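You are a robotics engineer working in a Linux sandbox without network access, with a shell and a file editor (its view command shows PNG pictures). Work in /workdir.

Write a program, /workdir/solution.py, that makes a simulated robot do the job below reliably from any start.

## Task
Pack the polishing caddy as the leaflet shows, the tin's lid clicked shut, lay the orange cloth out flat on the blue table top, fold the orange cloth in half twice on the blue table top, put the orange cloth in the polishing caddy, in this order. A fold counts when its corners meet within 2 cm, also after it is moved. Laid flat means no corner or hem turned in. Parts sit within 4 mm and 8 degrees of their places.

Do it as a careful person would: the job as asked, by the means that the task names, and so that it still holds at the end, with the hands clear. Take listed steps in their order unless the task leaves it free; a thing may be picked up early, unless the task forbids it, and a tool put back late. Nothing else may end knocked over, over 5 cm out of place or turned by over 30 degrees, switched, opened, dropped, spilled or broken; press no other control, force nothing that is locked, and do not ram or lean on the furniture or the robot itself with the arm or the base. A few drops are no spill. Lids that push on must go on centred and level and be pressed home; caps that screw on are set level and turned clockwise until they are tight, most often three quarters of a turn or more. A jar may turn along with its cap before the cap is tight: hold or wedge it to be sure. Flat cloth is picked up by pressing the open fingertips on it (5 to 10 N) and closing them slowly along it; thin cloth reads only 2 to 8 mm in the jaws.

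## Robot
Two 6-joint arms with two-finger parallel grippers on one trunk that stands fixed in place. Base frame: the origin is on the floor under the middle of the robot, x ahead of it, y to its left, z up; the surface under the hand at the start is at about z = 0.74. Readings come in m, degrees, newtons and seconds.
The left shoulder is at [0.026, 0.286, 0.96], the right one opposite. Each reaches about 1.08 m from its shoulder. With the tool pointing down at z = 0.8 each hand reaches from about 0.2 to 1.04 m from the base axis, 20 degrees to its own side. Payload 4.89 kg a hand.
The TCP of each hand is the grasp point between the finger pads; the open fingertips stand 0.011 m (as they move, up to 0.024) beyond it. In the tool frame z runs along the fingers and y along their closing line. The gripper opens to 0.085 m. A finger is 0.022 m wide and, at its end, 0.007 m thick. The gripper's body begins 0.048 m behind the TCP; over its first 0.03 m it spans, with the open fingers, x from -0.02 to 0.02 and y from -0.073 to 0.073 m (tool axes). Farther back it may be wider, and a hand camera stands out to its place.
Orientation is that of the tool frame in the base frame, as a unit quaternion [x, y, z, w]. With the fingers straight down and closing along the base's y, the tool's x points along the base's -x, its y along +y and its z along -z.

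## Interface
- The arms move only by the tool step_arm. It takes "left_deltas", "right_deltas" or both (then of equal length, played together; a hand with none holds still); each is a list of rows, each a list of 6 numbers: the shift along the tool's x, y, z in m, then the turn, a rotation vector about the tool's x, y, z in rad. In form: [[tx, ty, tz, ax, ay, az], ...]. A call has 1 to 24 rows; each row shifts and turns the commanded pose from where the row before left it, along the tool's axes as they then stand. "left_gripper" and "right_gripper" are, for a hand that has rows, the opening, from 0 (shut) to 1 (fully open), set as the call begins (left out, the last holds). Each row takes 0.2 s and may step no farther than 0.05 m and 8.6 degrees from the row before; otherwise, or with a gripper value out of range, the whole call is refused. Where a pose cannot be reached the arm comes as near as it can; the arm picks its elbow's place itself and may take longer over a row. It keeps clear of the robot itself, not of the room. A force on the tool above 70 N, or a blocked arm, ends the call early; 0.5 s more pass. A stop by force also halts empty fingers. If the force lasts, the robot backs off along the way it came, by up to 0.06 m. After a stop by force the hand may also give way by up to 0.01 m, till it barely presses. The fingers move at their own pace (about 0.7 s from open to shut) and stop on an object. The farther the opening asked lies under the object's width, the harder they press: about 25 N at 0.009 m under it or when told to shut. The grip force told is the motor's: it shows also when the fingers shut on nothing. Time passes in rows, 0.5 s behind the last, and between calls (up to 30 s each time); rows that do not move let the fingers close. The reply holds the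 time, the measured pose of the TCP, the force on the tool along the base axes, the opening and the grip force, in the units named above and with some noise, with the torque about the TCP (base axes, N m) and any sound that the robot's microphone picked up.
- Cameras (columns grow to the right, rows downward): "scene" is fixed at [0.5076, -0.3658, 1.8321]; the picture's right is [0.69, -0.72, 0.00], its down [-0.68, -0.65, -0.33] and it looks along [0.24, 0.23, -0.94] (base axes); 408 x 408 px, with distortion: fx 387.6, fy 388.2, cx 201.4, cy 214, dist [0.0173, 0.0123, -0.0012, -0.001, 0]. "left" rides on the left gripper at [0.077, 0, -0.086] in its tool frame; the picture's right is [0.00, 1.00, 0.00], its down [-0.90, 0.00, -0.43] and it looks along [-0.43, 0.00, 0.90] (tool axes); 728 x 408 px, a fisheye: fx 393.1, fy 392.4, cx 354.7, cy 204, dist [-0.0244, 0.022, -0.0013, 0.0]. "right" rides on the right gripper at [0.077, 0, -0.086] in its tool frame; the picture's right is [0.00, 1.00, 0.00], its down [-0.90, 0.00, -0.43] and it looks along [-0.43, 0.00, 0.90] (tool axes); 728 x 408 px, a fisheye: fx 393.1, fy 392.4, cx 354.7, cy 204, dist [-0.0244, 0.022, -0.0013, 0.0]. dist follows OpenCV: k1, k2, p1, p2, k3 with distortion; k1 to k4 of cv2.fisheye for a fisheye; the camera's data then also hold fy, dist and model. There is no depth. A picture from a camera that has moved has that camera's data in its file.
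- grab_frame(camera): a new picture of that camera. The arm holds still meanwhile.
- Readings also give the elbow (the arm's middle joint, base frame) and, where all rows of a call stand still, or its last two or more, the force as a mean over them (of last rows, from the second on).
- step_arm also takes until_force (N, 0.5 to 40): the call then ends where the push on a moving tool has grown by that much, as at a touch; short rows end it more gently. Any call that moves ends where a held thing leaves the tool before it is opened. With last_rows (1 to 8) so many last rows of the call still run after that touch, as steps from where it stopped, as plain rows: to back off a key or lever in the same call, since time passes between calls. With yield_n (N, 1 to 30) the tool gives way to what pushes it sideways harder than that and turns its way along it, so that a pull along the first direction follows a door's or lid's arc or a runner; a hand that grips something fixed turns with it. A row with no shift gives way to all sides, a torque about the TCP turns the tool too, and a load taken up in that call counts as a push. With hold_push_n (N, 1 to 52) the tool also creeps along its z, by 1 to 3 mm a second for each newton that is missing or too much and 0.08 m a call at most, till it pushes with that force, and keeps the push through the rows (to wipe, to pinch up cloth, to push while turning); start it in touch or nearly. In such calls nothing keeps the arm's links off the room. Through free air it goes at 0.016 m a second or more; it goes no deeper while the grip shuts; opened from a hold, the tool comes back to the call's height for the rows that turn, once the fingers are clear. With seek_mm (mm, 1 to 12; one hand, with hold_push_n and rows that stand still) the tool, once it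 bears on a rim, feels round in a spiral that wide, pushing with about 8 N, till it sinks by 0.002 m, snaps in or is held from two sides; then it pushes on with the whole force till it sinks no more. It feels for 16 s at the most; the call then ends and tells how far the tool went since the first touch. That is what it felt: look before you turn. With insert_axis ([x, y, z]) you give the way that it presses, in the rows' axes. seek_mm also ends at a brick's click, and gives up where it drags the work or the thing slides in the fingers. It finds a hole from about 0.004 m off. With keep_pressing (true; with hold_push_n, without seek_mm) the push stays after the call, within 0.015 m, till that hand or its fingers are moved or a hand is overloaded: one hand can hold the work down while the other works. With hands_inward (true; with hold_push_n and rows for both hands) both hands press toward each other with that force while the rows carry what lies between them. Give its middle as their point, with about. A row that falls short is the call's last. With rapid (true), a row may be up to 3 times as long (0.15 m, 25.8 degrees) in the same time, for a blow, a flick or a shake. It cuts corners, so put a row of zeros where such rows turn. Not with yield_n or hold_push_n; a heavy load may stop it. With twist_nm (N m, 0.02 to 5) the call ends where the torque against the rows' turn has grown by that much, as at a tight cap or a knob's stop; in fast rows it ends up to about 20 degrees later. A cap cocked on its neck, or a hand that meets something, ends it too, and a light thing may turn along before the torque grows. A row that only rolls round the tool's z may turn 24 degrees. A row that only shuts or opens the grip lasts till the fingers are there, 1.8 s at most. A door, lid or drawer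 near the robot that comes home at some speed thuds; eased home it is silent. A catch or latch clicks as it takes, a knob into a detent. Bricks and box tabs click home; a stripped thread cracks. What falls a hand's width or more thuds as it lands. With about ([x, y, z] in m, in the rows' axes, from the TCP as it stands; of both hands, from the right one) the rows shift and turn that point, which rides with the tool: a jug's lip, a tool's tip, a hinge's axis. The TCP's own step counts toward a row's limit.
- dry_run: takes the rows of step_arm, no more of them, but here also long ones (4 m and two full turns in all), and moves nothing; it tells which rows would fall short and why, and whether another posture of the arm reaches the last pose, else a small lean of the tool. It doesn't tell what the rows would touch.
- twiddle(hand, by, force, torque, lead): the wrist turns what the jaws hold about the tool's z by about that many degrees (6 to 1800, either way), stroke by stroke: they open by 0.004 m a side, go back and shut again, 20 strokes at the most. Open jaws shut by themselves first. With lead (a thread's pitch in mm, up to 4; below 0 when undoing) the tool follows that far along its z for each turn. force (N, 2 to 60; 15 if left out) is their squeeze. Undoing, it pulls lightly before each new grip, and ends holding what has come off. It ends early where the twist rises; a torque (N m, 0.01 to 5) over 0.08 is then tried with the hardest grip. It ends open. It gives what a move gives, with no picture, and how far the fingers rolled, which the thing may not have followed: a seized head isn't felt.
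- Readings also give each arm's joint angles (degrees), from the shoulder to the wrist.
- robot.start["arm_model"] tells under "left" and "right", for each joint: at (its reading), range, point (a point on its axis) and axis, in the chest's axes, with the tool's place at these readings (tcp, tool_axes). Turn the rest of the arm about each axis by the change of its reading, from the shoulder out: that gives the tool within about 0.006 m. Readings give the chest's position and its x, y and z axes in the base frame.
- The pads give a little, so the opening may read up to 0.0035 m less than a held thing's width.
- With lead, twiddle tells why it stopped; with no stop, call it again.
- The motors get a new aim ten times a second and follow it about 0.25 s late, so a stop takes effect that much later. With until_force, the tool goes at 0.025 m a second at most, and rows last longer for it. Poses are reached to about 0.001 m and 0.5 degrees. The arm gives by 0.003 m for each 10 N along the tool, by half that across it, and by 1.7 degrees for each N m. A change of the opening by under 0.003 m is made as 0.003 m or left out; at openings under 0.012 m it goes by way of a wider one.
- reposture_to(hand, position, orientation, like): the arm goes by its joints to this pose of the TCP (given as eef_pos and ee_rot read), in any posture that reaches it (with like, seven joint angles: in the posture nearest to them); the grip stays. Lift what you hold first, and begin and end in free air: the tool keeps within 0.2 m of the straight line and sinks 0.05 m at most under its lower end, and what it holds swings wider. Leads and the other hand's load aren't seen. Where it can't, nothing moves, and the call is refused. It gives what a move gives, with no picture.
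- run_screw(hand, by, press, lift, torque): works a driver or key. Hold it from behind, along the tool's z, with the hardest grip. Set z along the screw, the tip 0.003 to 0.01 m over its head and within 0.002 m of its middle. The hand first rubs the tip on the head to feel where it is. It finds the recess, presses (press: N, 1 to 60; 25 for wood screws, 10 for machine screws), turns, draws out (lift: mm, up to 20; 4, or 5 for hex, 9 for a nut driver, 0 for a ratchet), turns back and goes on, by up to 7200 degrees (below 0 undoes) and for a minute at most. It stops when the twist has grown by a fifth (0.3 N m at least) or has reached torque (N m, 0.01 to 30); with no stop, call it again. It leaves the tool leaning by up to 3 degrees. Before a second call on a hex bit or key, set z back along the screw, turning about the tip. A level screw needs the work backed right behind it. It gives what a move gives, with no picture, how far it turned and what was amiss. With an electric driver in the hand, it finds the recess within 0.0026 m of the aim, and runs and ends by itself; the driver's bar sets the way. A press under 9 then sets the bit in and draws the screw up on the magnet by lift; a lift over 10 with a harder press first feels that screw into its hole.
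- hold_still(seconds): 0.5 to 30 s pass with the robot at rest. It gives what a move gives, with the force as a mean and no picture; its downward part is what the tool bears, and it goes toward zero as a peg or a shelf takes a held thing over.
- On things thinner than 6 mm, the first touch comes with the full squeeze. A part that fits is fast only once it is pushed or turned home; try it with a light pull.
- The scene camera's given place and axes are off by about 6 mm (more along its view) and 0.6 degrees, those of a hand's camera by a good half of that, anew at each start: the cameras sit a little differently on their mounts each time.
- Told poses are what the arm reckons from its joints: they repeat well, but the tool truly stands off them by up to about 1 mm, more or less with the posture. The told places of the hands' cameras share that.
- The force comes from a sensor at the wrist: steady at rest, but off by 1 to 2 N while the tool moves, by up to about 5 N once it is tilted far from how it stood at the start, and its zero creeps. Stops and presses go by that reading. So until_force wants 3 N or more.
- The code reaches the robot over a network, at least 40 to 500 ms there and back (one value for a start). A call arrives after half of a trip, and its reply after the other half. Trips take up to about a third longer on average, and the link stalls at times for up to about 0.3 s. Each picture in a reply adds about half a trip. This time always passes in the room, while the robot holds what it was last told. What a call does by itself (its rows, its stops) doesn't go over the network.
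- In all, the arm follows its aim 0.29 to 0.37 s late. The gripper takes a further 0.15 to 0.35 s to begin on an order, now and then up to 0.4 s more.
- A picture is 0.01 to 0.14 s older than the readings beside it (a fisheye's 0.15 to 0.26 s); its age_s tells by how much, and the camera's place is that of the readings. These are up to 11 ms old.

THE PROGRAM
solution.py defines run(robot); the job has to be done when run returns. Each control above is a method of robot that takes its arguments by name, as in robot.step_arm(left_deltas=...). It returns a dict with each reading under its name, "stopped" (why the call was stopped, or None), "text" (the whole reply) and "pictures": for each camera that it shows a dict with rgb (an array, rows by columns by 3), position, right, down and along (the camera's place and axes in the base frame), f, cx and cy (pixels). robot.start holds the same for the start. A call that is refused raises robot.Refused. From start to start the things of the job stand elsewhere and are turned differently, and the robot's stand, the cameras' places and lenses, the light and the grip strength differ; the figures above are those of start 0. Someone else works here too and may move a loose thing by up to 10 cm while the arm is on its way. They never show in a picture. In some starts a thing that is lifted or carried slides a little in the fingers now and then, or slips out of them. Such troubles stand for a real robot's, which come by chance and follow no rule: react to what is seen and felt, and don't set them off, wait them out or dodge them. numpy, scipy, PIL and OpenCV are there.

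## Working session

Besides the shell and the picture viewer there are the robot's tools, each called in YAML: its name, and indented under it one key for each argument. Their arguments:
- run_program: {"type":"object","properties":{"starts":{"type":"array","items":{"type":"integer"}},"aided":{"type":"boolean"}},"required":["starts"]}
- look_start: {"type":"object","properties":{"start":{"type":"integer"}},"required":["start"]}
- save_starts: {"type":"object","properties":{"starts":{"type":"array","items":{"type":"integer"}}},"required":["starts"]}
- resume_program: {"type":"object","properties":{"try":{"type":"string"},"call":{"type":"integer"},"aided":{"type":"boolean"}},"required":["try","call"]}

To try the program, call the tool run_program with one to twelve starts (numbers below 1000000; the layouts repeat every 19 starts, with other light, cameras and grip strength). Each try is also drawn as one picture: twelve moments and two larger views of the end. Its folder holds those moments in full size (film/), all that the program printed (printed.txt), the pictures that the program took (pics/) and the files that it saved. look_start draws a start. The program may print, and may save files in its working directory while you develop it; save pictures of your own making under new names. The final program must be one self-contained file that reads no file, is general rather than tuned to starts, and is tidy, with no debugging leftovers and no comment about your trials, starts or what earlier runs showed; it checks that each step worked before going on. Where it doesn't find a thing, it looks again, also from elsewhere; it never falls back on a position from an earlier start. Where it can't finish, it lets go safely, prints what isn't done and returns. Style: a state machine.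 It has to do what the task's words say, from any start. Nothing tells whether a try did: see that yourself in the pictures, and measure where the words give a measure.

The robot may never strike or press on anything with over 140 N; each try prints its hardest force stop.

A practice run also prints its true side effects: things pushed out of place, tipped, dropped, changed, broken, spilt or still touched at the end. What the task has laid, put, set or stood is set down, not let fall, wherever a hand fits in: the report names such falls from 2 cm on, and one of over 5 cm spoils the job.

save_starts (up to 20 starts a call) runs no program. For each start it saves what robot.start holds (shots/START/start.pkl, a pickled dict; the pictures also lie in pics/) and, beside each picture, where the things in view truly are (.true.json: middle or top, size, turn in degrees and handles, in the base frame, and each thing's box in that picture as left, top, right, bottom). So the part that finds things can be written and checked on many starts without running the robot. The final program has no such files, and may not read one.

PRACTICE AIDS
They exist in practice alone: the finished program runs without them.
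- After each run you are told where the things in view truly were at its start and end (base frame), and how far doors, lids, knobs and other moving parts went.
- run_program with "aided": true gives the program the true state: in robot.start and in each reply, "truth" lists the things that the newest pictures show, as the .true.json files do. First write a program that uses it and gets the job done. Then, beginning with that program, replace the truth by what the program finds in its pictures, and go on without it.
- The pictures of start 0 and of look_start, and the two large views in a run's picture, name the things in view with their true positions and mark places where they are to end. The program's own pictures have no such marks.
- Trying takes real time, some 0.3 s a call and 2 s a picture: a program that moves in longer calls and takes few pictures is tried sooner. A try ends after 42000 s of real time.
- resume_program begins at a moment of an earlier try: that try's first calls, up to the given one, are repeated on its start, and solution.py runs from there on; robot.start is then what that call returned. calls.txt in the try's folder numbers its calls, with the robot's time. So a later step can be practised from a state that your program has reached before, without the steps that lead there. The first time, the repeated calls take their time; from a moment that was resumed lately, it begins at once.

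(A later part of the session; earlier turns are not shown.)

```bash
cd /workdir; cat src/pack.py src/vision.py
```

```text
# ---------------------------------------------------------------- the things

# width, height: of the part; grip: height of the fingertips over its foot; well: where it goes along the row
Part = namedtuple("Part", "width height grip well")
PARTS = {"wax tin": Part(0.054, 0.034, 0.020, -0.070),         # in the leaflet's order
         "wax tin lid": Part(0.056, 0.013, 0.002, -0.070),
         "polish bottle": Part(0.038, 0.096, 0.034, -0.010),
         "tire shine bottle": Part(0.032, 0.086, 0.029, 0.041),
         "glass cleaner bottle": Part(0.026, 0.076, 0.028, 0.0865)}
TIN, LID = list(PARTS)[:2]
WELL_ROW, TRAY = 0.1055, -0.035   # the caddy's own y of its wells and of its tray's middle
FLOOR, BLOCK, RIM = TABLE + 0.004, TABLE + 0.020, TABLE + 0.030
CLOTH = 0.312                     # length of the cloth's sides


def on_caddy(caddy, points):
    """From the caddy's own x and y, and a height, to the base frame. caddy is [x, y, yaw]."""
    return np.asarray(points, float) @ turn(caddy[2]).T + flat(caddy)


def seat(caddy, name):
    return on_caddy(caddy, [PARTS[name].well, WELL_ROW, FLOOR + (0.0235 if name == LID else 0.0)])


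def support(caddy, point):
    """The height at which a thing would stand at this point."""
    x, y, _ = flat(point - caddy) @ turn(caddy[2])
    return TABLE if abs(x) > 0.11 or abs(y) > 0.14 else FLOOR if y < 0.07 else BLOCK


def outline(corners, gap=0.012):
    return np.vstack([np.linspace(a, b, int(norm(b - a) / gap) + 2) for a, b in zip(corners, np.roll(corners, -1, 0))])


def rectangle(x0, x1, y0, y1, z):
    return np.array([[x0, y0, z], [x1, y0, z], [x1, y1, z], [x0, y1, z]])


def as_posts(points, radius):
    return np.insert(np.reshape(points, (-1, 3)), 2, radius, axis=1)


# ---------------------------------------------------------------- pictures

# hue from, hue to, least and most saturation, least and most value
COLOURS = {"table": (198, 230, 0.11, 0.46, 0.27, 1), "cloth": (16, 47, 0.24, 1, 0.3, 1),
           "yellow": (41, 68, 0.11, 1, 0.25, 1), "gold": (28, 72, 0.09, 1, 0.15, 1),
           "red": (-18, 13, 0.42, 1, 0.08, 1), "purple": (248, 295, 0.38, 1, 0.08, 1), "teal": (165, 197, 0.42, 1, 0.08, 1),
           "white": (0, 360, 0, 0.12, 0.6, 1), "pale": (0, 360, 0, 0.14, 0.3, 1),
           "dark": (0, 360, 0, 0.6, 0, 0.27), "grey": (0, 360, 0, 0.2, 0, 0.48)}


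def remap(image, pixels):
    pixels = np.asarray(pixels, np.float32)
    return cv2.remap(image, pixels[..., 0], pixels[..., 1], cv2.INTER_LINEAR)


def blur(image, width):
    return cv2.GaussianBlur(image, (0, 0), width)


def grow(mask, by):
    """Widens a mask by so many cells, or narrows it for a negative number."""
    disc = cv2.getStructuringElement(cv2.MORPH_ELLIPSE, (2 * abs(by) + 1,) * 2)
    return (cv2.dilate if by > 0 else cv2.erode)(mask.astype(np.uint8), disc) > 0


def blobs(mask, least=1):
    """The connected parts of a mask, largest first."""
    _, labels, stats, _ = cv2.connectedComponentsWithStats(mask.astype(np.uint8))
    order = 1 + np.argsort(-stats[1:, cv2.CC_STAT_AREA])
    return [labels == k for k in order[:6] if stats[k, cv2.CC_STAT_AREA] >= least]


def filled(shape, pixels):
    """The mask of the convex hull of some pixels."""
    hull = cv2.convexHull(np.round(pixels).astype(np.int32))
    return cv2.fillConvexPoly(np.zeros(shape[:2], np.uint8), hull, 1) > 0


def cells(mask):
    return np.argwhere(mask)[:, ::-1]


def ground(x0, x1, y0, y1, size, z=TABLE):
    """A level grid of points; x runs along its rows."""
    x, y = np.meshgrid(np.arange(x0, x1, size), np.arange(y0, y1, size))
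    return np.stack([x, y, np.full_like(x, z)], -1)


def spots(grid, places):
    """The points of a grid at these columns and rows."""
    return grid[0, 0] + np.pad(places, ((0, 0), (0, 1))) * (grid[0, 1, 0] - grid[0, 0, 0])


class View:
    """A picture from a hand's fisheye camera: maps between the base frame and its pixels."""

    def __init__(self, picture, mount):
        self.picture, self.rgb = picture, np.asarray(picture["rgb"], np.float32) / 255
        self.focal, self.centre = np.array([picture["f"], picture["fy"]]), np.array([picture["cx"], picture["cy"]])
        self.hsv, self.masks = cv2.cvtColor(blur(self.rgb, 0.6), cv2.COLOR_RGB2HSV), {}
        self.remount(mount)
        self.clear = np.pad(np.ones(np.subtract(self.rgb.shape[:2], 4), bool), 2)

    def hide(self, points):
        """Marks what lies behind these points as out of sight."""
        self.clear = self.clear & ~grow(filled(self.rgb.shape, self.pixels(points)), 4)

    def hide_fingers(self, pose, opening):
        half, tip = opening / 2, tip_reach(opening)
        pad = box_points([-0.012, 0.012], [half - 0.001, half + 0.010], [tip + 0.001, tip - 0.038])
        knuckle = np.vstack([box_points([-0.012, 0.015], [half + 0.002, half + 0.018], [tip - 0.016]),
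                             box_points([-0.02, 0.021], [half - 0.004, half + 0.029], [tip - 0.040]),
                             box_points([-0.02, 0.021], [0.004, half / 2 + 0.05], [tip - 0.08])])
        for piece, side in product((pad, knuckle), ([1, 1, 1], [1, -1, 1])):
            self.hide(placed(piece * side, pose))

    def remount(self, mount):
        """Places the camera: mount is its shift and turn from where it is said to be, in its own axes."""
        told = Rotation.from_matrix(np.column_stack([self.picture[k] for k in ("right", "down", "along")])).as_matrix()
        self.origin = self.picture["position"] + told @ mount[:3]
        self.axes = told @ spin(mount[3:])

    def bend(self, angle):
        return angle * np.polyval([*self.picture["dist"][3::-1], 1.0], angle ** 2)

    def pixels(self, points):
        p = (points - self.origin) @ self.axes
        side = np.hypot(p[..., 0], p[..., 1]) + 1e-12
        return self.centre + self.focal * p[..., :2] * (self.bend(np.minimum(np.arctan2(side, p[..., 2]), 1.5)) / side)[..., None]

    def on_plane(self, pixels, z=TABLE):
        q = (pixels - self.centre) / self.focal
        angle = bent = norm(q)[..., None] + 1e-12
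        for _ in range(6):
            angle = angle + bent - self.bend(angle)
        ray = np.concatenate([q * np.sin(angle) / bent, np.cos(angle)], -1) @ self.axes.T
        return self.origin + ray * (z - self.origin[2]) / np.minimum(ray[..., 2:], -1e-6)

    def mask(self, colour):
        """1 where the picture has this colour and 0 elsewhere; "shade" instead grows with darkness."""
        if colour not in self.masks:
            hue, saturation, value = np.moveaxis(self.hsv, -1, 0)
            if colour == "shade":
                found = -3 * np.log(value + 0.04)
            elif colour == "black":
                found = np.maximum(self.mask("dark"), self.mask("grey"))
            else:
                h0, h1, s0, s1, v0, v1 = COLOURS[colour]
                found = ((hue - h0) % 360 <= h1 - h0) & (s0 <= saturation) & (saturation <= s1 + 1e-4) & (v0 <= value) & (value <= v1 + 1e-4)
            self.masks[colour] = found.astype(np.float32)
        return self.masks[colour]

    def sample(self, image, points):
        return remap(np.asarray(image, np.float32), self.pixels(points))

    def sees(self, points):
        return self.sample(self.clear, points) > 0.99


def survey_map(views, colour, grid):
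    """For each point of the grid, the share of the views seeing it in which it has this colour; nan if unseen."""
    seen = np.array([view.sees(grid) for view in views])
    votes = np.array([view.sample(view.mask(colour), grid) for view in views])
    return np.where(seen.any(0), (seen * votes).sum(0) / np.maximum(seen.sum(0), 1), np.nan)


def scratches(view, grid):
    """The marks on the bare table top, as seen straight from above."""
    top, value = view.sample(view.mask("table"), grid) > 0.5, view.sample(view.hsv[..., 2], grid)
    top &= value > 0.65 * np.percentile(np.r_[value[top], 0.0], 70)
    bare = grow(grow(grow(top, -1), 5), -12) & grow(view.sees(grid), -8)
    tint = view.sample(np.log((view.rgb[..., 0] + 0.02) / (view.rgb[..., 2] + 0.02)), grid)
    return np.clip(blur(tint, 1.0) - blur(tint, 3.5), -0.03, 0.06) * blur(bare.astype(np.float32), 1.5)


def matches(first, second, search, half=16):
    """Patches found in both maps: their cell in each, and a weight that knows a line from a spot."""
    for row in range(half + search, first.shape[0] - half - search, 20):
        for col in range(half + search, first.shape[1] - half - search, 20):
            patch = first[row - half:row + half + 1, col - half:col + half + 1]
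            if (patch[4:-4, 4:-4] > 0.012).sum() < 8:
                continue
            wide = half + search
            score = cv2.matchTemplate(second[row - wide:row + wide + 1, col - wide:col + wide + 1], patch, cv2.TM_CCORR_NORMED)
            r, c = np.unravel_index(np.argmax(score), score.shape)
            if score[r, c] < 0.75 or not (0 < r < 2 * search and 0 < c < 2 * search):
                continue
            s = score[r - 1:r + 2, c - 1:c + 2].astype(float)
            mixed = (s[0, 2] + s[2, 0] - s[0, 0] - s[2, 2]) / 4
            curve = np.array([[2 * s[1, 1] - s[1, 0] - s[1, 2], mixed], [mixed, 2 * s[1, 1] - s[0, 1] - s[2, 1]]])
            sharp, ways = np.linalg.eigh(curve)
            weight = np.sqrt(np.clip(sharp / max(sharp[1], 1e-9) - 0.12, 0, 1))[:, None] * ways.T
            fine = np.linalg.solve(curve + 0.01 * np.eye(2), [(s[1, 2] - s[1, 0]) / 2, (s[2, 1] - s[0, 1]) / 2])
            yield np.array([col, row]), np.array([col + c - search, row + r - search]) + np.clip(fine, -1, 1), weight


def calibrate(views):
    """Finds how a camera really sits on its hand, so that its pictures of the table's marks agree."""
    middle, mount = np.mean([view.origin for view in views], 0), np.zeros(6)
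    grid = ground(middle[0] - 0.3, middle[0] + 0.35, middle[1] - 0.35, middle[1] + 0.35, 0.001)
    spread = np.repeat([0.003, 0.3], 3)
    for search in (14, 3):
        maps, pairs = [scratches(view, grid) for view in views], []
        for i, j in combinations(range(len(views)), 2):
            found = list(matches(maps[i], maps[j], search))
            if found:
                *places, weights = map(np.array, zip(*found))
                pairs.append((weights, [(views[k], views[k].pixels(spots(grid, p))) for k, p in zip((i, j), places)]))
        if sum(len(weights) for weights, _ in pairs) < 25:
            break

        def misfit(scaled):
            for view in views:
                view.remount(scaled * spread)
            gaps = [weights @ (a.on_plane(p) - b.on_plane(q))[:, :2, None] for weights, ((a, p), (b, q)) in pairs]
            return np.r_[np.concatenate(gaps).ravel() / 0.0005, 0.5 * scaled]

        mount = spread * least_squares(misfit, mount / spread, loss="soft_l1" if search > 3 else "cauchy").x
        misfit(mount / spread)
    return mount


# ---------------------------------------------------------------- fitting shapes to pictures

Piece = namedtuple("Piece", "points colour solid")      # a convex piece of a thing, in the thing's own axes
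Fit = namedtuple("Fit", "origin frame share count")     # share: of the outline in sight, what the pictures bear out


def turned_piece(profile, colour, solid=True, middle=(0.0, 0.0, 0.0)):
    """A round piece, from (radius, height) pairs."""
    ring = np.array([toward(a) for a in range(0, 360, 10)])
    return Piece(np.vstack([ring * r + Z * z + middle for r, z in profile]), colour, solid)


def contours(view, pieces, origin, frame):
    """For each piece, points on its outline that no later or like piece hides, with the way the outline runs there."""
    eye = (view.origin - origin) @ frame
    ahead = unit(np.vstack([piece.points for piece in pieces]).mean(0) - eye)
    across = np.linalg.svd(ahead[None])[2][1:]
    across[1] = np.cross(ahead, across[0])
    drawn = lambda p: (p - eye) @ across.T / np.maximum((p - eye) @ ahead, 0.01)[:, None]
    rims = [piece.points[cv2.convexHull(drawn(piece.points).astype(np.float32), returnPoints=False).ravel()] for piece in pieces]
    for i, (piece, rim) in enumerate(zip(pieces, rims)):
        runs = np.roll(rim, -1, 0) - rim
        ends = np.cumsum(norm(runs))
        marks = np.arange(0.001, ends[-1], max(0.002, ends[-1] / 150))
        k = np.searchsorted(ends, marks)
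        points, ways = rim[k] + runs[k] * (1 - (ends[k] - marks) / norm(runs[k]))[:, None], runs[k] / norm(runs[k])[:, None]
        keep = np.ones(len(points), bool)
        for j, (other, hull) in enumerate(zip(pieces, map(drawn, rims))):
            if piece.solid and other.solid and (j > i or j < i and other.colour == piece.colour):
                inward = (np.roll(hull, -1, 0) - hull)[:, ::-1] * [-1, 1]
                keep &= ((drawn(points)[:, None] - hull) * inward / norm(inward)[:, None]).sum(-1).min(1) < -0.004
        if piece.colour and keep.any():
            yield piece.colour, points[keep], ways[keep]


def edges(view, colour, pixels, normals, span):
    """How far along each outward normal the colour ends, and whether it clearly does."""
    steps = np.arange(-span - 2, span + 2.1, 0.5)
    line = pixels[:, None] + normals[:, None] * steps[:, None]
    rgb, inside = remap(view.rgb, line), remap(view.mask(colour), line)
    steep, ending = norm(rgb[:, 6:-2] - rgb[:, 2:-6]), np.clip(inside[:, :-8] - inside[:, 8:], 0, 1)
    steps, rows = steps[4:-4], np.arange(len(pixels))
    best = np.argmax(np.sqrt(steep) * ending * np.exp(-0.5 * (steps / span) ** 2), 1)
    weights = (steep / (steep[rows, best, None] + 1e-6)) ** 4 * (abs(steps - steps[best, None]) <= 1.5) + 1e-9
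    hidden = remap(view.clear.astype(np.float32), line[:, len(line[0]) // 2 + np.array([-4, 4])]).min(1) < 0.99
    return weights @ steps / weights.sum(1), (ending[rows, best] > 0.45) & ~hidden, ~hidden


def fit(views, pieces, origin, frame, loose, spans=(10, 5, 3, 2)):
    """Moves a shape till its outlines lie on edges in the pictures.

    loose tells how far it may be off along (m) and about (degrees) its own x, y and z.
    """
    free, loose = np.flatnonzero(loose), np.array(loose, float)
    guess, good, seen = np.zeros(len(free)), 0, 0

    def moved(scaled):
        change = np.zeros(6)
        change[free] = scaled * loose[free]
        return origin + frame @ change[:3], frame @ spin(change[3:])

    def misfit(scaled):
        o, f = moved(scaled)
        return np.concatenate([((view.pixels(o + p @ f.T) - aim) * n).sum(1) for view, p, aim, n in found] + [scaled])

    for span in spans:
        (o, f), found, seen = moved(guess), [], 0
        for view in views:
            for colour, points, ways in contours(view, pieces, o, f):
                pixels = view.pixels(o + points @ f.T)
                along = view.pixels(o + (points + 1e-4 * ways) @ f.T) - pixels
                normals = along[:, ::-1] * [1, -1] / (norm(along)[:, None] + 1e-12)
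                offsets, clear, in_sight = edges(view, colour, pixels, normals, span)
                found.append((view, points[clear], (pixels + normals * offsets[:, None])[clear], normals[clear]))
                seen += in_sight.sum()
        if sum(len(f[1]) for f in found) < 10:
            return Fit(o, f, 0.0, 0)
        result = least_squares(misfit, guess, loss="cauchy", f_scale=max(0.7, span / 4), xtol=1e-3, ftol=1e-4)
        guess, good = result.x, int((abs(result.fun[:-len(free)]) < 1.3).sum())
    return Fit(*moved(guess), good / max(seen, 1), good)
```

```bash
cd /workdir; cat src/finders.py
```

```text
# ---------------------------------------------------------------- finding things

def bottle(colour, radius, shoulder, neck_radius, neck, top):
    return [turned_piece([(radius, 0.001), (radius, shoulder), (neck_radius, neck)], colour),
            turned_piece([(0.009, neck), (0.009, top)], "pale")]


WAX = turned_piece([(0.0236, 0.0335)], "gold", False)
SHAPES = dict(zip(PARTS, (
    [turned_piece([(0.0272, 0.002), (0.0272, 0.016)], "gold"), turned_piece([(0.0275, 0.016), (0.0275, 0.033)], None), WAX],
    [turned_piece([(0.0277, 0.0), (0.0277, 0.012), (0.0265, 0.013)], "gold")],
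    bottle("red", 0.019, 0.0685, 0.009, 0.081, 0.0945),
    bottle("purple", 0.0158, 0.0585, 0.0085, 0.0715, 0.0845),
    bottle("teal", 0.013, 0.049, 0.0065, 0.0612, 0.0745))))
TWIN = {TIN: LID, LID: TIN}       # these two look alike from above
NOTHING = Fit(np.zeros(3), np.eye(3), 0.0, 0)
Cloth = namedtuple("Cloth", "corners area whole")       # corners run anticlockwise; whole: none of it is out of sight


def body(name, place):
    return place.origin + np.vstack([piece.points for piece in SHAPES[name]]) @ place.frame.T


def upright(place):
    return place.frame[2, 2] > 0.98


def sure(found, share=0.6):
    return found.share > share and found.count >= 15


def find_edge(views):
    """The x of the table's front edge, from cameras that stand over the table."""
    grid, votes = ground(0.2, 0.7, -0.5, 0.5, 0.002), 0
    xs = grid[0, :, 0]
    for view in views:
        top = view.sample(view.mask("table"), grid) > 0.5
        floor = view.sees(grid) & ~grow(top, 1)
        votes += (np.roll(top, -3, 1) & np.roll(floor, 3, 1)).sum(0) * (xs < view.origin[0] - 0.02)
    if votes.max() < 100:
        raise Trouble("the table's edge is not in sight")
    near = (votes > votes.max() / 2) & (abs(xs - xs[votes.argmax()]) < 0.012)
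    return np.average(xs[near], weights=votes[near])


def find_leaflet(views, edge):
    """Posts that stand for the leaflet, which leans back from its lower edge."""
    grid = ground(edge + 0.2, edge + 0.74, -0.58, 0.45, 0.005)
    paper = blobs(grow(grow(grow(survey_map(views, "white", grid) > 0.6, -1), 3), -2), 200)
    if not paper:
        return np.zeros((0, 4))
    corners = spots(grid, cv2.approxPolyDP(cv2.convexHull(cells(paper[0]).astype(np.float32)), 2.0, True)[:, 0])
    a, b = max(zip(corners, np.roll(corners, -1, 0)), key=lambda side: side[0][1] - side[1][1])
    half = max(0.42 - norm(a - b) / 2, 0.21)
    sheet = [outline(rectangle(near, 0.19 - near, -half, half, z), 0.03) for near, z in ((0.0, 0.06), (0.03, 0.15), (0.06, 0.265))]
    return as_posts(np.vstack(sheet) @ turn(heading(a - b) - 90).T + (a + b) / 2, 0.01)


def fit_caddy(views, guess, packed, loose=0.004, spans=(8, 4, 2, 2)):
    boxes = [Piece(box_points([-0.11, 0.11], ys, [0.0, top - TABLE]), "shade", True)
             for ys, top in (([-0.1405, 0.0705], RIM), ([0.0705, 0.1405], BLOCK))]
    wells = [turned_piece([(part.width / 2 + 0.001, BLOCK - TABLE)], "shade", False, (part.well, WELL_ROW, 0.0))
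             for name, part in PARTS.items() if name != LID and name not in packed]
    return fit(views, boxes + wells, at(guess, TABLE), turn(guess[2]), [loose, loose, 0, 0, 0, loose * 400], spans)


def find_caddy(views, edge, packed, known=None):
    """Looks for a dark oblong on the table; its wells, or how it stood before, tell which end is which."""
    size, best = 0.006, (0, None)
    grid, around = ground(edge - 0.1, edge + 0.75, -0.9, 0.35, size, TABLE + 0.015), ground(-0.18, 0.181, -0.18, 0.181, size)
    dark = np.nan_to_num(survey_map(views, "black", grid) - survey_map(views, "table", grid)) * (grid[..., 0] > edge)
    for yaw in range(0, 180, 4):
        outside = (abs(around @ turn(yaw))[..., :2] - [0.11, 0.14]).max(-1)
        score = cv2.filter2D(dark, -1, np.where(outside < 0, 1.0, -1.0 * (outside < 0.025)), borderType=cv2.BORDER_CONSTANT)
        if score.max() > best[0]:
            best = score.max(), at(grid.reshape(-1, 3)[score.argmax()], yaw)
    if best[1] is None:
        return NOTHING
    guess = best[1]
    yaws = [guess[2], guess[2] - 180] if known is None else [known[2] + wrap(guess[2] - known[2], 180)]
    return max((fit_caddy(views, at(guess, yaw), packed, 0.008, (16, 8, 4, 2, 2)) for yaw in yaws), key=lambda found: found.count)


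def sightings(views, name, edge):
    """Patches of the part's colour and about its size, as points at its height; the best seen come first."""
    part, found = PARTS[name], []
    colour = "yellow" if name in TWIN else SHAPES[name][0].colour
    for view in views:
        for blob in blobs(grow(grow(grow(view.mask(colour) * view.clear > 0, -1), 5), -4), 120):
            points = view.on_plane(cells(blob)[::3], TABLE + min(part.height * 0.9, 0.035))
            middle = points.mean(0)
            area = blob.sum() * (norm(middle - view.origin) / view.focal[0]) ** 2
            if 0.3 < area / part.width ** 2 < 4 and edge < middle[0] < edge + 0.78 and abs(middle[1]) < 0.8:
                found.append((view, points))
    return sorted(found, key=lambda seen: norm(seen[1].mean(0) - seen[0].origin))


def refit(views, name, place, spans=(10, 5, 3, 2)):
    """Fits a part that should still be about where it was."""
    loose = [0.006, 0.006, 0, 0, 0, 0] if place.frame[2, 2] > 0.999 else [0.004, 0.004, 0.006, 8, 5, 0]
    return fit(views, SHAPES[name], place.origin, place.frame, loose, spans)


def guesses(view, points, name, caddy, standing):
    """How a part may stand, or else lean or lie, given a patch of its colour."""
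    part, pixels, floor = PARTS[name], view.pixels(points), support(caddy, points.mean(0))
    foot = at(view.on_plane(pixels, points[0, 2] + floor - TABLE).mean(0), floor)
    if standing:
        return [Fit(foot, np.eye(3), 0, 0)]
    points = view.on_plane(pixels, floor + part.width / 2)
    long = np.linalg.svd(points - points.mean(0), full_matrices=False)[2][0]
    return [Fit(points.mean(0) - way * part.height * 0.42, np.column_stack([Z, np.cross(way, Z), way]), 0, 0)
            for way in (long, -long) if name not in TWIN] + [Fit(foot + Z * 0.004, spin([3, 3, 0]), 0, 0)]


def find_part(views, name, edge, caddy, known):
    """Looks for a part by its colour and shape. known holds where the parts were last seen."""
    seen, best, twin = sightings(views, name, edge), NOTHING, TWIN.get(name)
    for standing, (view, points) in product((True, False), seen[:10]):
        if twin in known and norm(flat(points.mean(0) - known[twin].origin)) < 0.035:
            continue
        witnesses = [other for other, patch in seen if norm(patch.mean(0) - points.mean(0)) < 0.05][:3]
        attempt = lambda shape, guess: refit(witnesses, shape, refit([view], shape, guess, (16, 8, 4)), (5, 3, 2))
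        for guess in guesses(view, points, name, caddy, standing):
            found = attempt(name, guess)
            if not (standing and twin and attempt(twin, guess).count > found.count):
                best = max(best, found, key=lambda f: f.share * min(f.count, 40))
        if sure(best, 0.72):
            break
    return best


def find_cloth(views, middle):
    """The largest four-sided figure inside the outline of the cloth that lies around middle."""
    size = 0.0015
    grid = ground(middle[0] - 0.34, middle[0] + 0.34, middle[1] - 0.34, middle[1] + 0.34, size, TABLE + 0.003)
    share = survey_map(views, "cloth", grid)
    found = blobs(grow(grow(share > 0.5, -1), 1), 3000)
    if not found:
        return None
    rim = max(cv2.findContours(found[0].astype(np.uint8), cv2.RETR_EXTERNAL, cv2.CHAIN_APPROX_NONE)[0], key=len)
    hull = cv2.approxPolyDP(cv2.convexHull(rim), 0.7, True)[:, 0].astype(np.float32)
    best = max(combinations(hull, 4), key=lambda four: cv2.contourArea(np.array(four)), default=None)
    whole = not (grow(found[0], 3) & np.pad(np.isnan(share[1:-1, 1:-1]), 1, constant_values=True)).any()
    return best and Cloth(spots(grid, best), cv2.contourArea(rim) * size ** 2, whole)
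```

```bash
cd /workdir; cat src/scene.py src/packing.py
```

```text
# ---------------------------------------------------------------- what is where

class Scene:
    """What is known of the things on the table."""

    def __init__(self):
        self.edge = self.caddy = self.cloth = None
        self.leaflet = np.zeros((0, 4))
        self.parts, self.packed = {}, []

    def loose(self):
        return [name for name in PARTS if name not in self.packed]

    def place_caddy(self, found):
        self.caddy = at(found.origin, heading(found.frame[:, 0]))
        self.parts.update({name: Fit(seat(self.caddy, name), np.eye(3), 0, 0) for name in self.packed})

    def update_caddy(self, views):
        """Takes the caddy's place from these pictures. False if they do not show it."""
        for view, name in product(views, self.packed):
            view.hide(body(name, self.parts[name]))
        found = NOTHING if self.caddy is None else fit_caddy(views, self.caddy, self.packed)
        if not sure(found, 0.66):
            found = find_caddy(views, self.edge, self.packed, self.caddy)
        if sure(found):
            self.place_caddy(found)
        return sure(found)

    def update_part(self, views, name):
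        """Takes a loose part's place from these pictures. False if they do not show it."""
        found = refit(views, name, self.parts[name]) if name in self.parts else NOTHING
        if not sure(found, 0.72):
            found = find_part(views, name, self.edge, self.caddy, self.parts)
        if sure(found):
            self.parts[name] = found
        return sure(found)

    def tray_rim(self):
        return outline(on_caddy(self.caddy, rectangle(-0.1075, 0.1075, -0.138, 0.0685, RIM)), 0.006)

    def posts(self, *but):
        """Everything that the hands keep clear of, but for the things named."""
        rows = [self.leaflet]
        for name, place in self.parts.items():
            if name not in but:
                radius, axis = PARTS[name].width / 2, place.frame[:, 2]
                line = np.linspace(place.origin, place.origin + axis * PARTS[name].height, 5)
                rows.append(as_posts(line + Z * radius * norm(axis[:2]), radius))
        if "caddy" not in but:
            block = outline(on_caddy(self.caddy, rectangle(-0.105, 0.105, 0.075, 0.135, BLOCK - 0.002)))
            rows += [as_posts(self.tray_rim(), 0.002), as_posts(block, 0.005)]
        if "cloth" not in but:
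            rows.append(as_posts(outline(self.cloth.corners + Z * 0.003), 0.003))
        return np.vstack(rows)

    def bare_spots(self, name, room):
        """Places on the table with this much room around them, those on the part's way to its well first."""
        posts, cloth, found = self.posts(name), self.cloth.corners[:, :2].astype(np.float32), []
        for spot in box_points(self.edge + np.arange(0.06, 0.37, 0.03), np.arange(-0.45, 0.46, 0.03), [TABLE]):
            gap = clearance(spot[None], posts)
            if gap > room and cv2.pointPolygonTest(cloth, tuple(spot[:2]), False) < 0 and support(self.caddy, spot) == TABLE:
                way = norm(spot - self.parts[name].origin) + norm(spot - seat(self.caddy, name))
                found.append((way + 0.01 / min(gap - room + 0.02, 0.06), spot))
        return [spot for _, spot in sorted(found, key=lambda pair: pair[0])]


# ---------------------------------------------------------------- looking and getting about

OTHER = {"left": "right", "right": "left"}
PARK = {"left": pose_at([0.42, 0.58, 1.0]), "right": pose_at([0.50, -0.45, 1.0])}
CRUISE = TABLE + 0.19             # a hand at this height passes over everything but the leaflet


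def overlook(point, height, yaw):
    """The pose at which a hand's camera, this high over the table, has the point in the middle of its free view."""
    return pose_at(at(point + toward(yaw) * (0.077 - 0.34 * height), TABLE + height - 0.086), yaw)


class Worker:
    """What all the steps share."""

    def __init__(self, robot):
        self.robot, self.arms, self.scene = robot, Arms(robot), Scene()
        self.mounts = {}

    def look(self, hand, hide=True):
        self.arms.rest()
        view = View(self.robot.grab_frame(camera=hand)["pictures"][hand], self.mounts.get(hand, np.zeros(6)))
        if hide:
            view.hide_fingers(self.arms.measured(hand), self.arms.width(hand))
        return view

    def gap(self, hand, pose, hull, posts):
        """Room between the posts and the hand with its wrist, and between the table and the wrist."""
        wrist = self.arms.reach[hand].wrist_points(pose)
        near = posts[norm(posts[:, :2] - pose[:2]) < 0.5]
        return min(clearance(np.vstack([placed(hull, pose), wrist]), near), wrist[:, 2].min() - TABLE)

    def margin(self, waypoints, opening, *but):
        """The least room or spare reach on the way through these waypoints."""
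        hull, posts = hand_points(opening), self.scene.posts("cloth", *but)
        return min(min(self.arms.reach[h].spare(pose), self.gap(h, pose, hull, posts)) for w in waypoints for h, pose in w.items())

    def hop(self, goals, grip=FULL):
        """Takes empty hands up, across and down to new poses."""
        low = {h: raised(self.arms.aim[h], CRUISE) for h in goals if self.arms.aim[h][2] < CRUISE - 0.005}
        if low:
            self.arms.go({h: np.r_[pose[:3], pose[3], pose[4:] * 0.9] for h, pose in low.items()})
        self.arms.go({h: raised(pose, CRUISE) for h, pose in goals.items()}, grip=grip)
        if any(pose[2] < CRUISE for pose in goals.values()):
            self.arms.go(goals, step=0.02)

    def park(self, *hands):
        away = [h for h in hands if norm(self.arms.aim[h] - PARK[h]) > 0.01]
        if away:
            self.hop({h: PARK[h] for h in away})

    def view_cloth(self, height, yaw, middle=None):
        """Finds the cloth with the left hand's camera, from more sides if some of it is out of sight."""
        middle, views = self.scene.cloth.corners.mean(0) if middle is None else middle, []
        self.park("right")
        for rise, twist in ((0.0, 0), (0.04, 0), (0.04, 60), (0.08, -60)):
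            self.hop({"left": overlook(middle, min(height + rise, 0.5), yaw + twist)})
            views.append(self.look("left"))
            cloth = find_cloth(views, middle)
            if cloth and cloth.whole:
                self.scene.cloth = cloth
                return cloth
            if cloth:
                middle = cloth.corners.mean(0)
        raise Trouble("the cloth is not in sight")


# ---------------------------------------------------------------- packing
# A grip is [x, y, z, lean]: where the part's foot is in tool axes, and at what lean of the hand it stands upright.

Plan = namedtuple("Plan", "cost hand pick put next")
YAWS = range(-195, 226, 15)
TOUR = ((0.54, 0.0, 1.02, 0), (0.62, -0.07, 1.04, 80), (0.72, 0.0, 1.07, 0), (0.62, 0.07, 1.04, -80), (0.54, 0.0, 0.93, 0))
NUDGES = ((0, 0), (0, 0), (1.8, 0), (-1.8, 0), (0, 1.6), (0, -1.6), (3.5, 0), (-3.5, 0))       # mm


def lean_of(pose):
    return pose[4:] @ toward(pose[3])[:2]


def leaning(point, yaw, lean, back=0.0):
    """A pose that leans about the closing line of the fingers."""
    return pose_at(point, yaw, toward(yaw)[:2] * lean, back)


def grasp(name, place, yaw, lean):
    """The pose at which the pads close on the part's axis, with the fingertips clear of what it rests on."""
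    part, axis = PARTS[name], place.frame[:, 2]
    corner, cosine = 0.011 * abs(np.sin(np.radians(lean))), np.cos(np.radians(lean))
    if axis[2] > 0.7:
        pad = min(0.018, (part.height - part.grip) / 2)
        along = part.grip + corner + pad * cosine
    else:
        pad, along = min(0.018, (part.width / 2 - 0.002 - corner) / cosine), part.height * 0.45
    return leaning(place.origin + axis * along, yaw, lean, tip_reach(part.width) - pad)


def grip_of(pose, place):
    x, _, z = place.frame[:, 2] @ axes(pose)
    return np.r_[(place.origin - pose[:3]) @ axes(pose), np.degrees(np.arctan2(-x, -z))]


def held_place(pose, grip):
    return Fit(placed(grip[:3], pose), axes(pose) @ axes(leaning(Z, 0, grip[3])).T, 0, 0)


def carrying(grip, foot, yaw, lean):
    pose = leaning(foot, yaw, lean)
    return shifted(pose, -axes(pose) @ grip[:3])


class Packing(Worker):
    """The steps that put the tin, its lid and the bottles in their wells."""

    def __init__(self, robot):
        super().__init__(robot)
        self.tours = 0
        self.name = self.plan = self.grip = self.grip_error = None

    # -------- planning

    def cheapest(self, hand, poses, opening, near_yaw, *but):
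        """Of some poses, the one with most room for the least turn of the wrist, and what it costs."""
        hull, posts, reach, best = hand_points(opening), self.scene.posts(*but), self.arms.reach[hand], (np.inf, None)
        for pose in sorted(poses, key=lambda p: abs(p[3] - near_yaw)):
            cost = abs(pose[3] - near_yaw) / 90 + max(0, -pose[4]) / 10
            if cost + 0.6 < best[0] and min(reach.spare(pose), reach.spare(raised(pose, CRUISE - 0.04))) > 0.012:
                gap = self.gap(hand, pose, hull, posts)
                if gap > 0.002 and cost + 0.02 / min(gap, 0.03) < best[0]:
                    best = cost + 0.02 / min(gap, 0.03), pose
        return best

    def best_put(self, hand, grip, foot, near_yaw, lying=None):
        """The best pose for putting the part there: upright, or else, at the lean `lying`, with its cap toward the robot."""
        poses = [carrying(grip, foot, yaw, grip[3] if lying is None else lying) for yaw in YAWS]
        if lying is not None:
            poses = [pose for pose in poses if held_place(pose, grip).frame[0, 2] < -0.9]
        but = (self.name, TIN) if self.name == LID and foot[2] > BLOCK else (self.name,)
        return self.cheapest(hand, poses, PARTS[self.name].width + 0.012, near_yaw, *but)

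    def picks(self, hand):
        """The best pose for taking the part, for each way of holding it."""
        place, found = self.scene.parts[self.name], []
        if upright(place):
            choices = [(lean, YAWS) for lean in (0, 10, -10, 20, -20, 30, -30)]
        else:
            ways = [heading(place.frame[:, 2]) + np.array([-360, 0, 360]) + flip for flip in (0, -180)]
            choices = product((0, 20, -20, 42, -42, 52, -52), ways)
        for lean, yaws in choices:
            poses = [grasp(self.name, place, yaw, lean) for yaw in yaws if YAWS[0] <= yaw <= YAWS[-1]]
            cost, pose = self.cheapest(hand, poses, self.opening(), 10, self.name)
            if pose is not None:
                found.append((cost, pose, grip_of(pose, place)))
        return found

    def opening(self):
        return min(FULL, PARTS[self.name].width + 0.026)

    def best_plan(self, hand, picks, foot, next_step, most_lean=None):
        best = Plan(np.inf, hand, None, None, next_step)
        for cost, pick, grip in picks:
            lean = lean_of(pick) if most_lean is None else grip[3]
            if cost + abs(lean) / 6 < best.cost and abs(lean) <= (most_lean or 25):
                more, put = self.best_put(hand, grip, foot, pick[3] / 2, lean if most_lean is None else None)
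                best = min(best, Plan(cost + more + abs(lean) / 6, hand, pick, put, next_step), key=lambda plan: plan.cost)
        return best

    def within_reach(self, hand, spots):
        return [spot for spot in spots if self.arms.reach[hand].spare(pose_at(at(spot, CRUISE))) > 0.02]

    def make_plan(self):
        """Straight to the well if the right hand can do that; else first to a spot where the part is easier to take."""
        scene, radius = self.scene, PARTS[self.name].width / 2
        picks = {hand: self.picks(hand) for hand in HANDS}
        plan = self.best_plan("right", picks["right"], seat(scene.caddy, self.name), "insert", 31)
        if plan.cost < 20:
            return plan
        for lying in (False, True)[:2 - upright(scene.parts[self.name])]:
            spots = scene.bare_spots(self.name, 0.1 if lying else radius + 0.02)
            for hand in HANDS if lying or upright(scene.parts[self.name]) else HANDS[::-1]:
                usable = self.within_reach(hand, spots if lying or not upright(scene.parts[self.name]) else self.within_reach("right", spots))
                for spot in usable[:12:2]:
                    plan = self.best_plan(hand, picks[hand], spot + Z * radius * lying, "set_down", None if lying else 50)
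                    if plan.cost < 30:
                        return plan
        raise Trouble("no way to take the " + self.name)

    # -------- handling

    def carry(self, goal):
        """Takes the part to a pose on the lowest way that is clear."""
        arms, hand, posts, best = self.arms, self.plan.hand, self.scene.posts(self.name), (np.inf, None)
        load = body(self.name, held_place(arms.aim[hand], self.grip))[::4]
        hull = np.vstack([hand_points(arms.width(hand)), (load - arms.aim[hand][:3]) @ axes(arms.aim[hand])])
        for z, detour in product(np.arange(TABLE + 0.06, TABLE + 0.27, 0.02), (0.0, 0.1)):
            if z + detour < best[0]:
                a, b = raised(arms.aim[hand], z), raised(goal, z)
                way = [a, shifted((a + b) / 2, -X * detour), b]
                poses = [a] + [p for p, q in zip(way, way[1:]) for p in np.linspace(p, q, int(norm((q - p)[:3]) / 0.02) + 3)[1:]]
                gap = min(self.gap(hand, pose, hull, posts) for pose in poses)
                spare = min(arms.reach[hand].spare(pose) for pose in poses)
                best = min(best, (z + detour + 100 * (max(0, 0.015 - gap) + max(0, 0.005 - spare)), way), key=lambda pair: pair[0])
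        arms.go(*[{hand: pose} for pose in best[1]], step=0.04)
        if best[1][-1][2] > goal[2] + 0.001:
            arms.go({hand: goal}, step=0.018)

    def seen_grip(self, view, grip):
        pose = self.arms.measured(self.plan.hand)
        place = held_place(pose, grip)
        found = fit([view], SHAPES[self.name], place.origin, place.frame, [0.002, 0.001, 0.003, 0, 2, 0], (14, 8, 4, 2))
        if abs(self.arms.width(self.plan.hand) - PARTS[self.name].width) > 0.007 or not sure(found, 0.45):
            raise Trouble(f"the {self.name} is not in the hand")
        view.hide(body(self.name, found))
        return grip_of(pose, found)

    def check_grip(self):
        """Sees how far the part has slid since it was taken; returns the picture."""
        view = self.look(self.plan.hand)
        self.grip = self.seen_grip(view, self.grip + self.grip_error) - self.grip_error
        return view

    def lower(self, pose, clear):
        """Goes down to the pose, slowly from `clear` above it, till the part touches. Returns how high that was."""
        hand = self.plan.hand
        self.arms.go({hand: shifted(pose, Z * clear)}, step=0.015)
        self.arms.move({hand: shifted(pose, -Z * 0.008)}, until_force=4, step=0.003)
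        return self.arms.measured(hand)[2] - pose[2]

    def let_go(self):
        hand, part = self.plan.hand, PARTS[self.name]
        self.scene.parts[self.name] = held_place(self.arms.measured(hand), self.grip)
        self.arms.stay([hand], grip=part.width + 0.012)
        self.grip = None
        self.arms.nudge([hand], Z * (part.height - part.grip + 0.04), step=0.025)

    def find_caddy_again(self):
        for height in (0.28, 0.4):
            pose = overlook(self.scene.caddy, height, 0)
            if self.grip is None:
                self.hop({"right": pose})
            else:
                self.carry(pose)
            if self.scene.update_caddy([self.look("right") if self.grip is None else self.check_grip()]):
                return
        raise Trouble("the caddy is not in sight")

    # -------- states

    def survey(self):
        """Looks the table over from several sides; the first tour also sets up the cameras."""
        scene, views = self.scene, {h: [] for h in HANDS}
        aside = (0.0, 0.0, -0.12, 0.12)[self.tours % 4]
        self.tours += 1
        for x, y, z, yaw in TOUR:
            self.hop({h: pose_at([x - abs(aside) / 2, y + middle + aside, z], yaw) for h, middle in zip(HANDS, (0.30, -0.32))})
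            for h in HANDS:
                views[h].append(self.look(h))
        self.mounts = self.mounts or {h: calibrate(views[h]) for h in HANDS}
        both = views["left"] + views["right"]
        scene.edge = scene.edge or find_edge(both)
        scene.leaflet = find_leaflet(both, scene.edge)
        scene.cloth = find_cloth(both, [scene.edge + 0.25, 0.0]) or scene.cloth
        if not (scene.cloth and scene.update_caddy(views["right"])):
            raise Trouble("the cloth or the caddy is not in sight")
        missing = [name for name in scene.loose() if not scene.update_part(both, name)]
        if missing:
            raise Trouble("not in sight: " + ", ".join(missing))
        return "fetch"

    def fetch(self):
        """Takes the next part, after a last look from just above it."""
        arms, scene = self.arms, self.scene
        if not scene.loose():
            return "view_heap"
        name = self.name = scene.loose()[0]
        _, hand, pick, _, next_step = self.plan = self.make_plan()
        self.park(OTHER[hand])
        self.hop({hand: shifted(pick, Z * 0.11)}, self.opening())
        view, before = self.look(hand), scene.parts[name]
        if not scene.update_part([view], name):
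            raise Trouble(f"the {name} is gone")
        place = scene.parts[name]
        if norm(place.origin - before.origin) > 0.008 or place.frame[:, 2] @ before.frame[:, 2] < 0.99:
            return "fetch"
        yaw = pick[3] + (0 if upright(place) else wrap(heading(place.frame[:, 2]) - pick[3], 180))
        pose = grasp(name, place, yaw, lean_of(pick))
        arms.go({hand: raised(shifted(pose, Z * 0.01), pose[2] + body(name, place)[:, 2].max() - placed(Z * TIP, pose)[2] + 0.01)}, step=0.016)
        arms.go({hand: pose}, until_force=6)
        arms.stay([hand], grip=PARTS[name].width - 0.012)
        view = self.look(hand)
        grip = grip_of(arms.measured(hand), place)
        seen = self.seen_grip(view, grip * [1, 0, 1, 1])
        self.grip_error = (seen - grip) * [1, 0, 1, 1] * (norm((seen - grip)[:3]) < 0.012)
        self.grip = seen - self.grip_error
        return next_step

    def set_down(self):
        """Puts the part on a bare spot of the table."""
        hand, put = self.plan.hand, self.plan.put
        if self.plan.next != "set_down":
            spots = self.within_reach(hand, self.scene.bare_spots(self.name, PARTS[self.name].width / 2 + 0.03))
            put = next((put for spot in spots[:30] for _, put in [self.best_put(hand, self.grip, spot, 0)] if put is not None), None)
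            if put is None:
                raise Trouble("no bare spot for the " + self.name)
        target = held_place(put, self.grip)
        foot = at(target.origin, TABLE + (0 if target.frame[2, 2] > 0.7 else PARTS[self.name].width / 2))
        self.carry(shifted(put, Z * 0.04))
        before = self.grip[3]
        self.check_grip()
        lean = self.grip[3] if target.frame[2, 2] > 0.7 else lean_of(put) + self.grip[3] - before
        self.lower(carrying(self.grip, foot, put[3], lean), 0.008)
        self.let_go()
        self.scene.parts[self.name] = Fit(foot, np.eye(3) if target.frame[2, 2] > 0.7 else target.frame, 0, 0)
        return "fetch"

    def aim_at_seat(self, yaw, nudge=(0, 0)):
        """Looks at the held part and its seat; returns the pose that brings them together, or None if the caddy has moved."""
        scene = self.scene
        before, view = seat(scene.caddy, self.name), self.check_grip()
        tin = copy(view)
        if not scene.update_caddy([view]):
            self.find_caddy_again()
            return None
        goal = seat(scene.caddy, self.name)
        if norm(goal - before) > 0.01:
            return None
        if self.name == LID:
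            found = fit([tin], [WAX], seat(scene.caddy, TIN), np.eye(3), [0.001, 0.001, 0, 0, 0, 0], (5, 3, 2))
            goal = at(found.origin, goal[2]) if sure(found) else goal
        return carrying(self.grip, goal + turn(yaw) @ flat(nudge) / 1000, yaw, self.grip[3])

    def insert(self):
        """Lowers the part into its well, or the lid on to the tin; if it lands on the rim, lifts it and tries beside."""
        arms, name = self.arms, self.name
        _, pose = self.best_put("right", self.grip, seat(self.scene.caddy, name), arms.aim["right"][3] / 2)
        if pose is None:
            return "set_down"
        yaw, arms.clicked = pose[3], False
        self.carry(shifted(pose, Z * 0.045))
        for nudge in NUDGES:
            pose = self.aim_at_seat(yaw, nudge)
            if pose is None:
                return "insert"
            high = self.lower(pose, 0.016 if name == LID else 0.021)
            if high > 0.004:
                arms.stay(["right"], 3, hold_push_n=10 if name == LID else 6, insert_axis=(-axes(pose)[2]).tolist())
                high = arms.measured("right")[2] - pose[2]
            if high < 0.005 or arms.clicked:
                self.let_go()
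                return "check_seat"
            arms.nudge(["right"], Z * (0.03 - high), step=0.01)
        return "set_down"

    def seated(self, view, name):
        """Whether the part stands in its seat; False as well if the picture does not show it there."""
        goal = seat(self.scene.caddy, name)
        found = fit([view], [WAX] if name == TIN else SHAPES[name], goal, np.eye(3), [0.003, 0.003, 0, 0, 0, 0], (8, 4, 3, 2))
        return sure(found, 0.5) and norm(found.origin - goal) < 0.004

    def check_seat(self):
        scene, name = self.scene, self.name
        view = self.look("right")
        bare = copy(view)
        bare.hide(body(name, scene.parts[name]))
        if not scene.update_caddy([bare]):
            self.find_caddy_again()
            view = self.look("right")
        if not self.seated(view, name):
            raise Trouble(f"the {name} is not in its place")
        if name == LID and not self.arms.clicked:
            return "press_lid"
        scene.packed.append(name)
        return "fetch"

    def press_lid(self):
        """Presses the middle of the lid with the shut fingertips till it clicks."""
        arms, near = self.arms, self.arms.aim["right"]
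        top = seat(self.scene.caddy, LID) + Z * PARTS[LID].height
        poses = [leaning(top, near[3], lean_of(near) * share, TIP) for share in (0.0, 0.5, 1.0)]
        pose = next((p for p in poses if arms.reach["right"].spare(raised(p, near[2])) > 0.008), poses[-1])
        for force in (48, 52):
            arms.go({"right": shifted(pose, Z * 0.03)}, grip=0, step=0.02)
            arms.go({"right": shifted(pose, Z * 0.01)}, step=0.01)
            arms.move({"right": shifted(pose, -Z * 0.008)}, until_force=4, step=0.004)
            arms.stay(["right"], 6, hold_push_n=force)
            arms.nudge(["right"], Z * 0.07, step=0.02)
            if arms.clicked:
                arms.stay(["right"], grip=FULL)
                return "check_seat"
        raise Trouble("the lid did not click")
```

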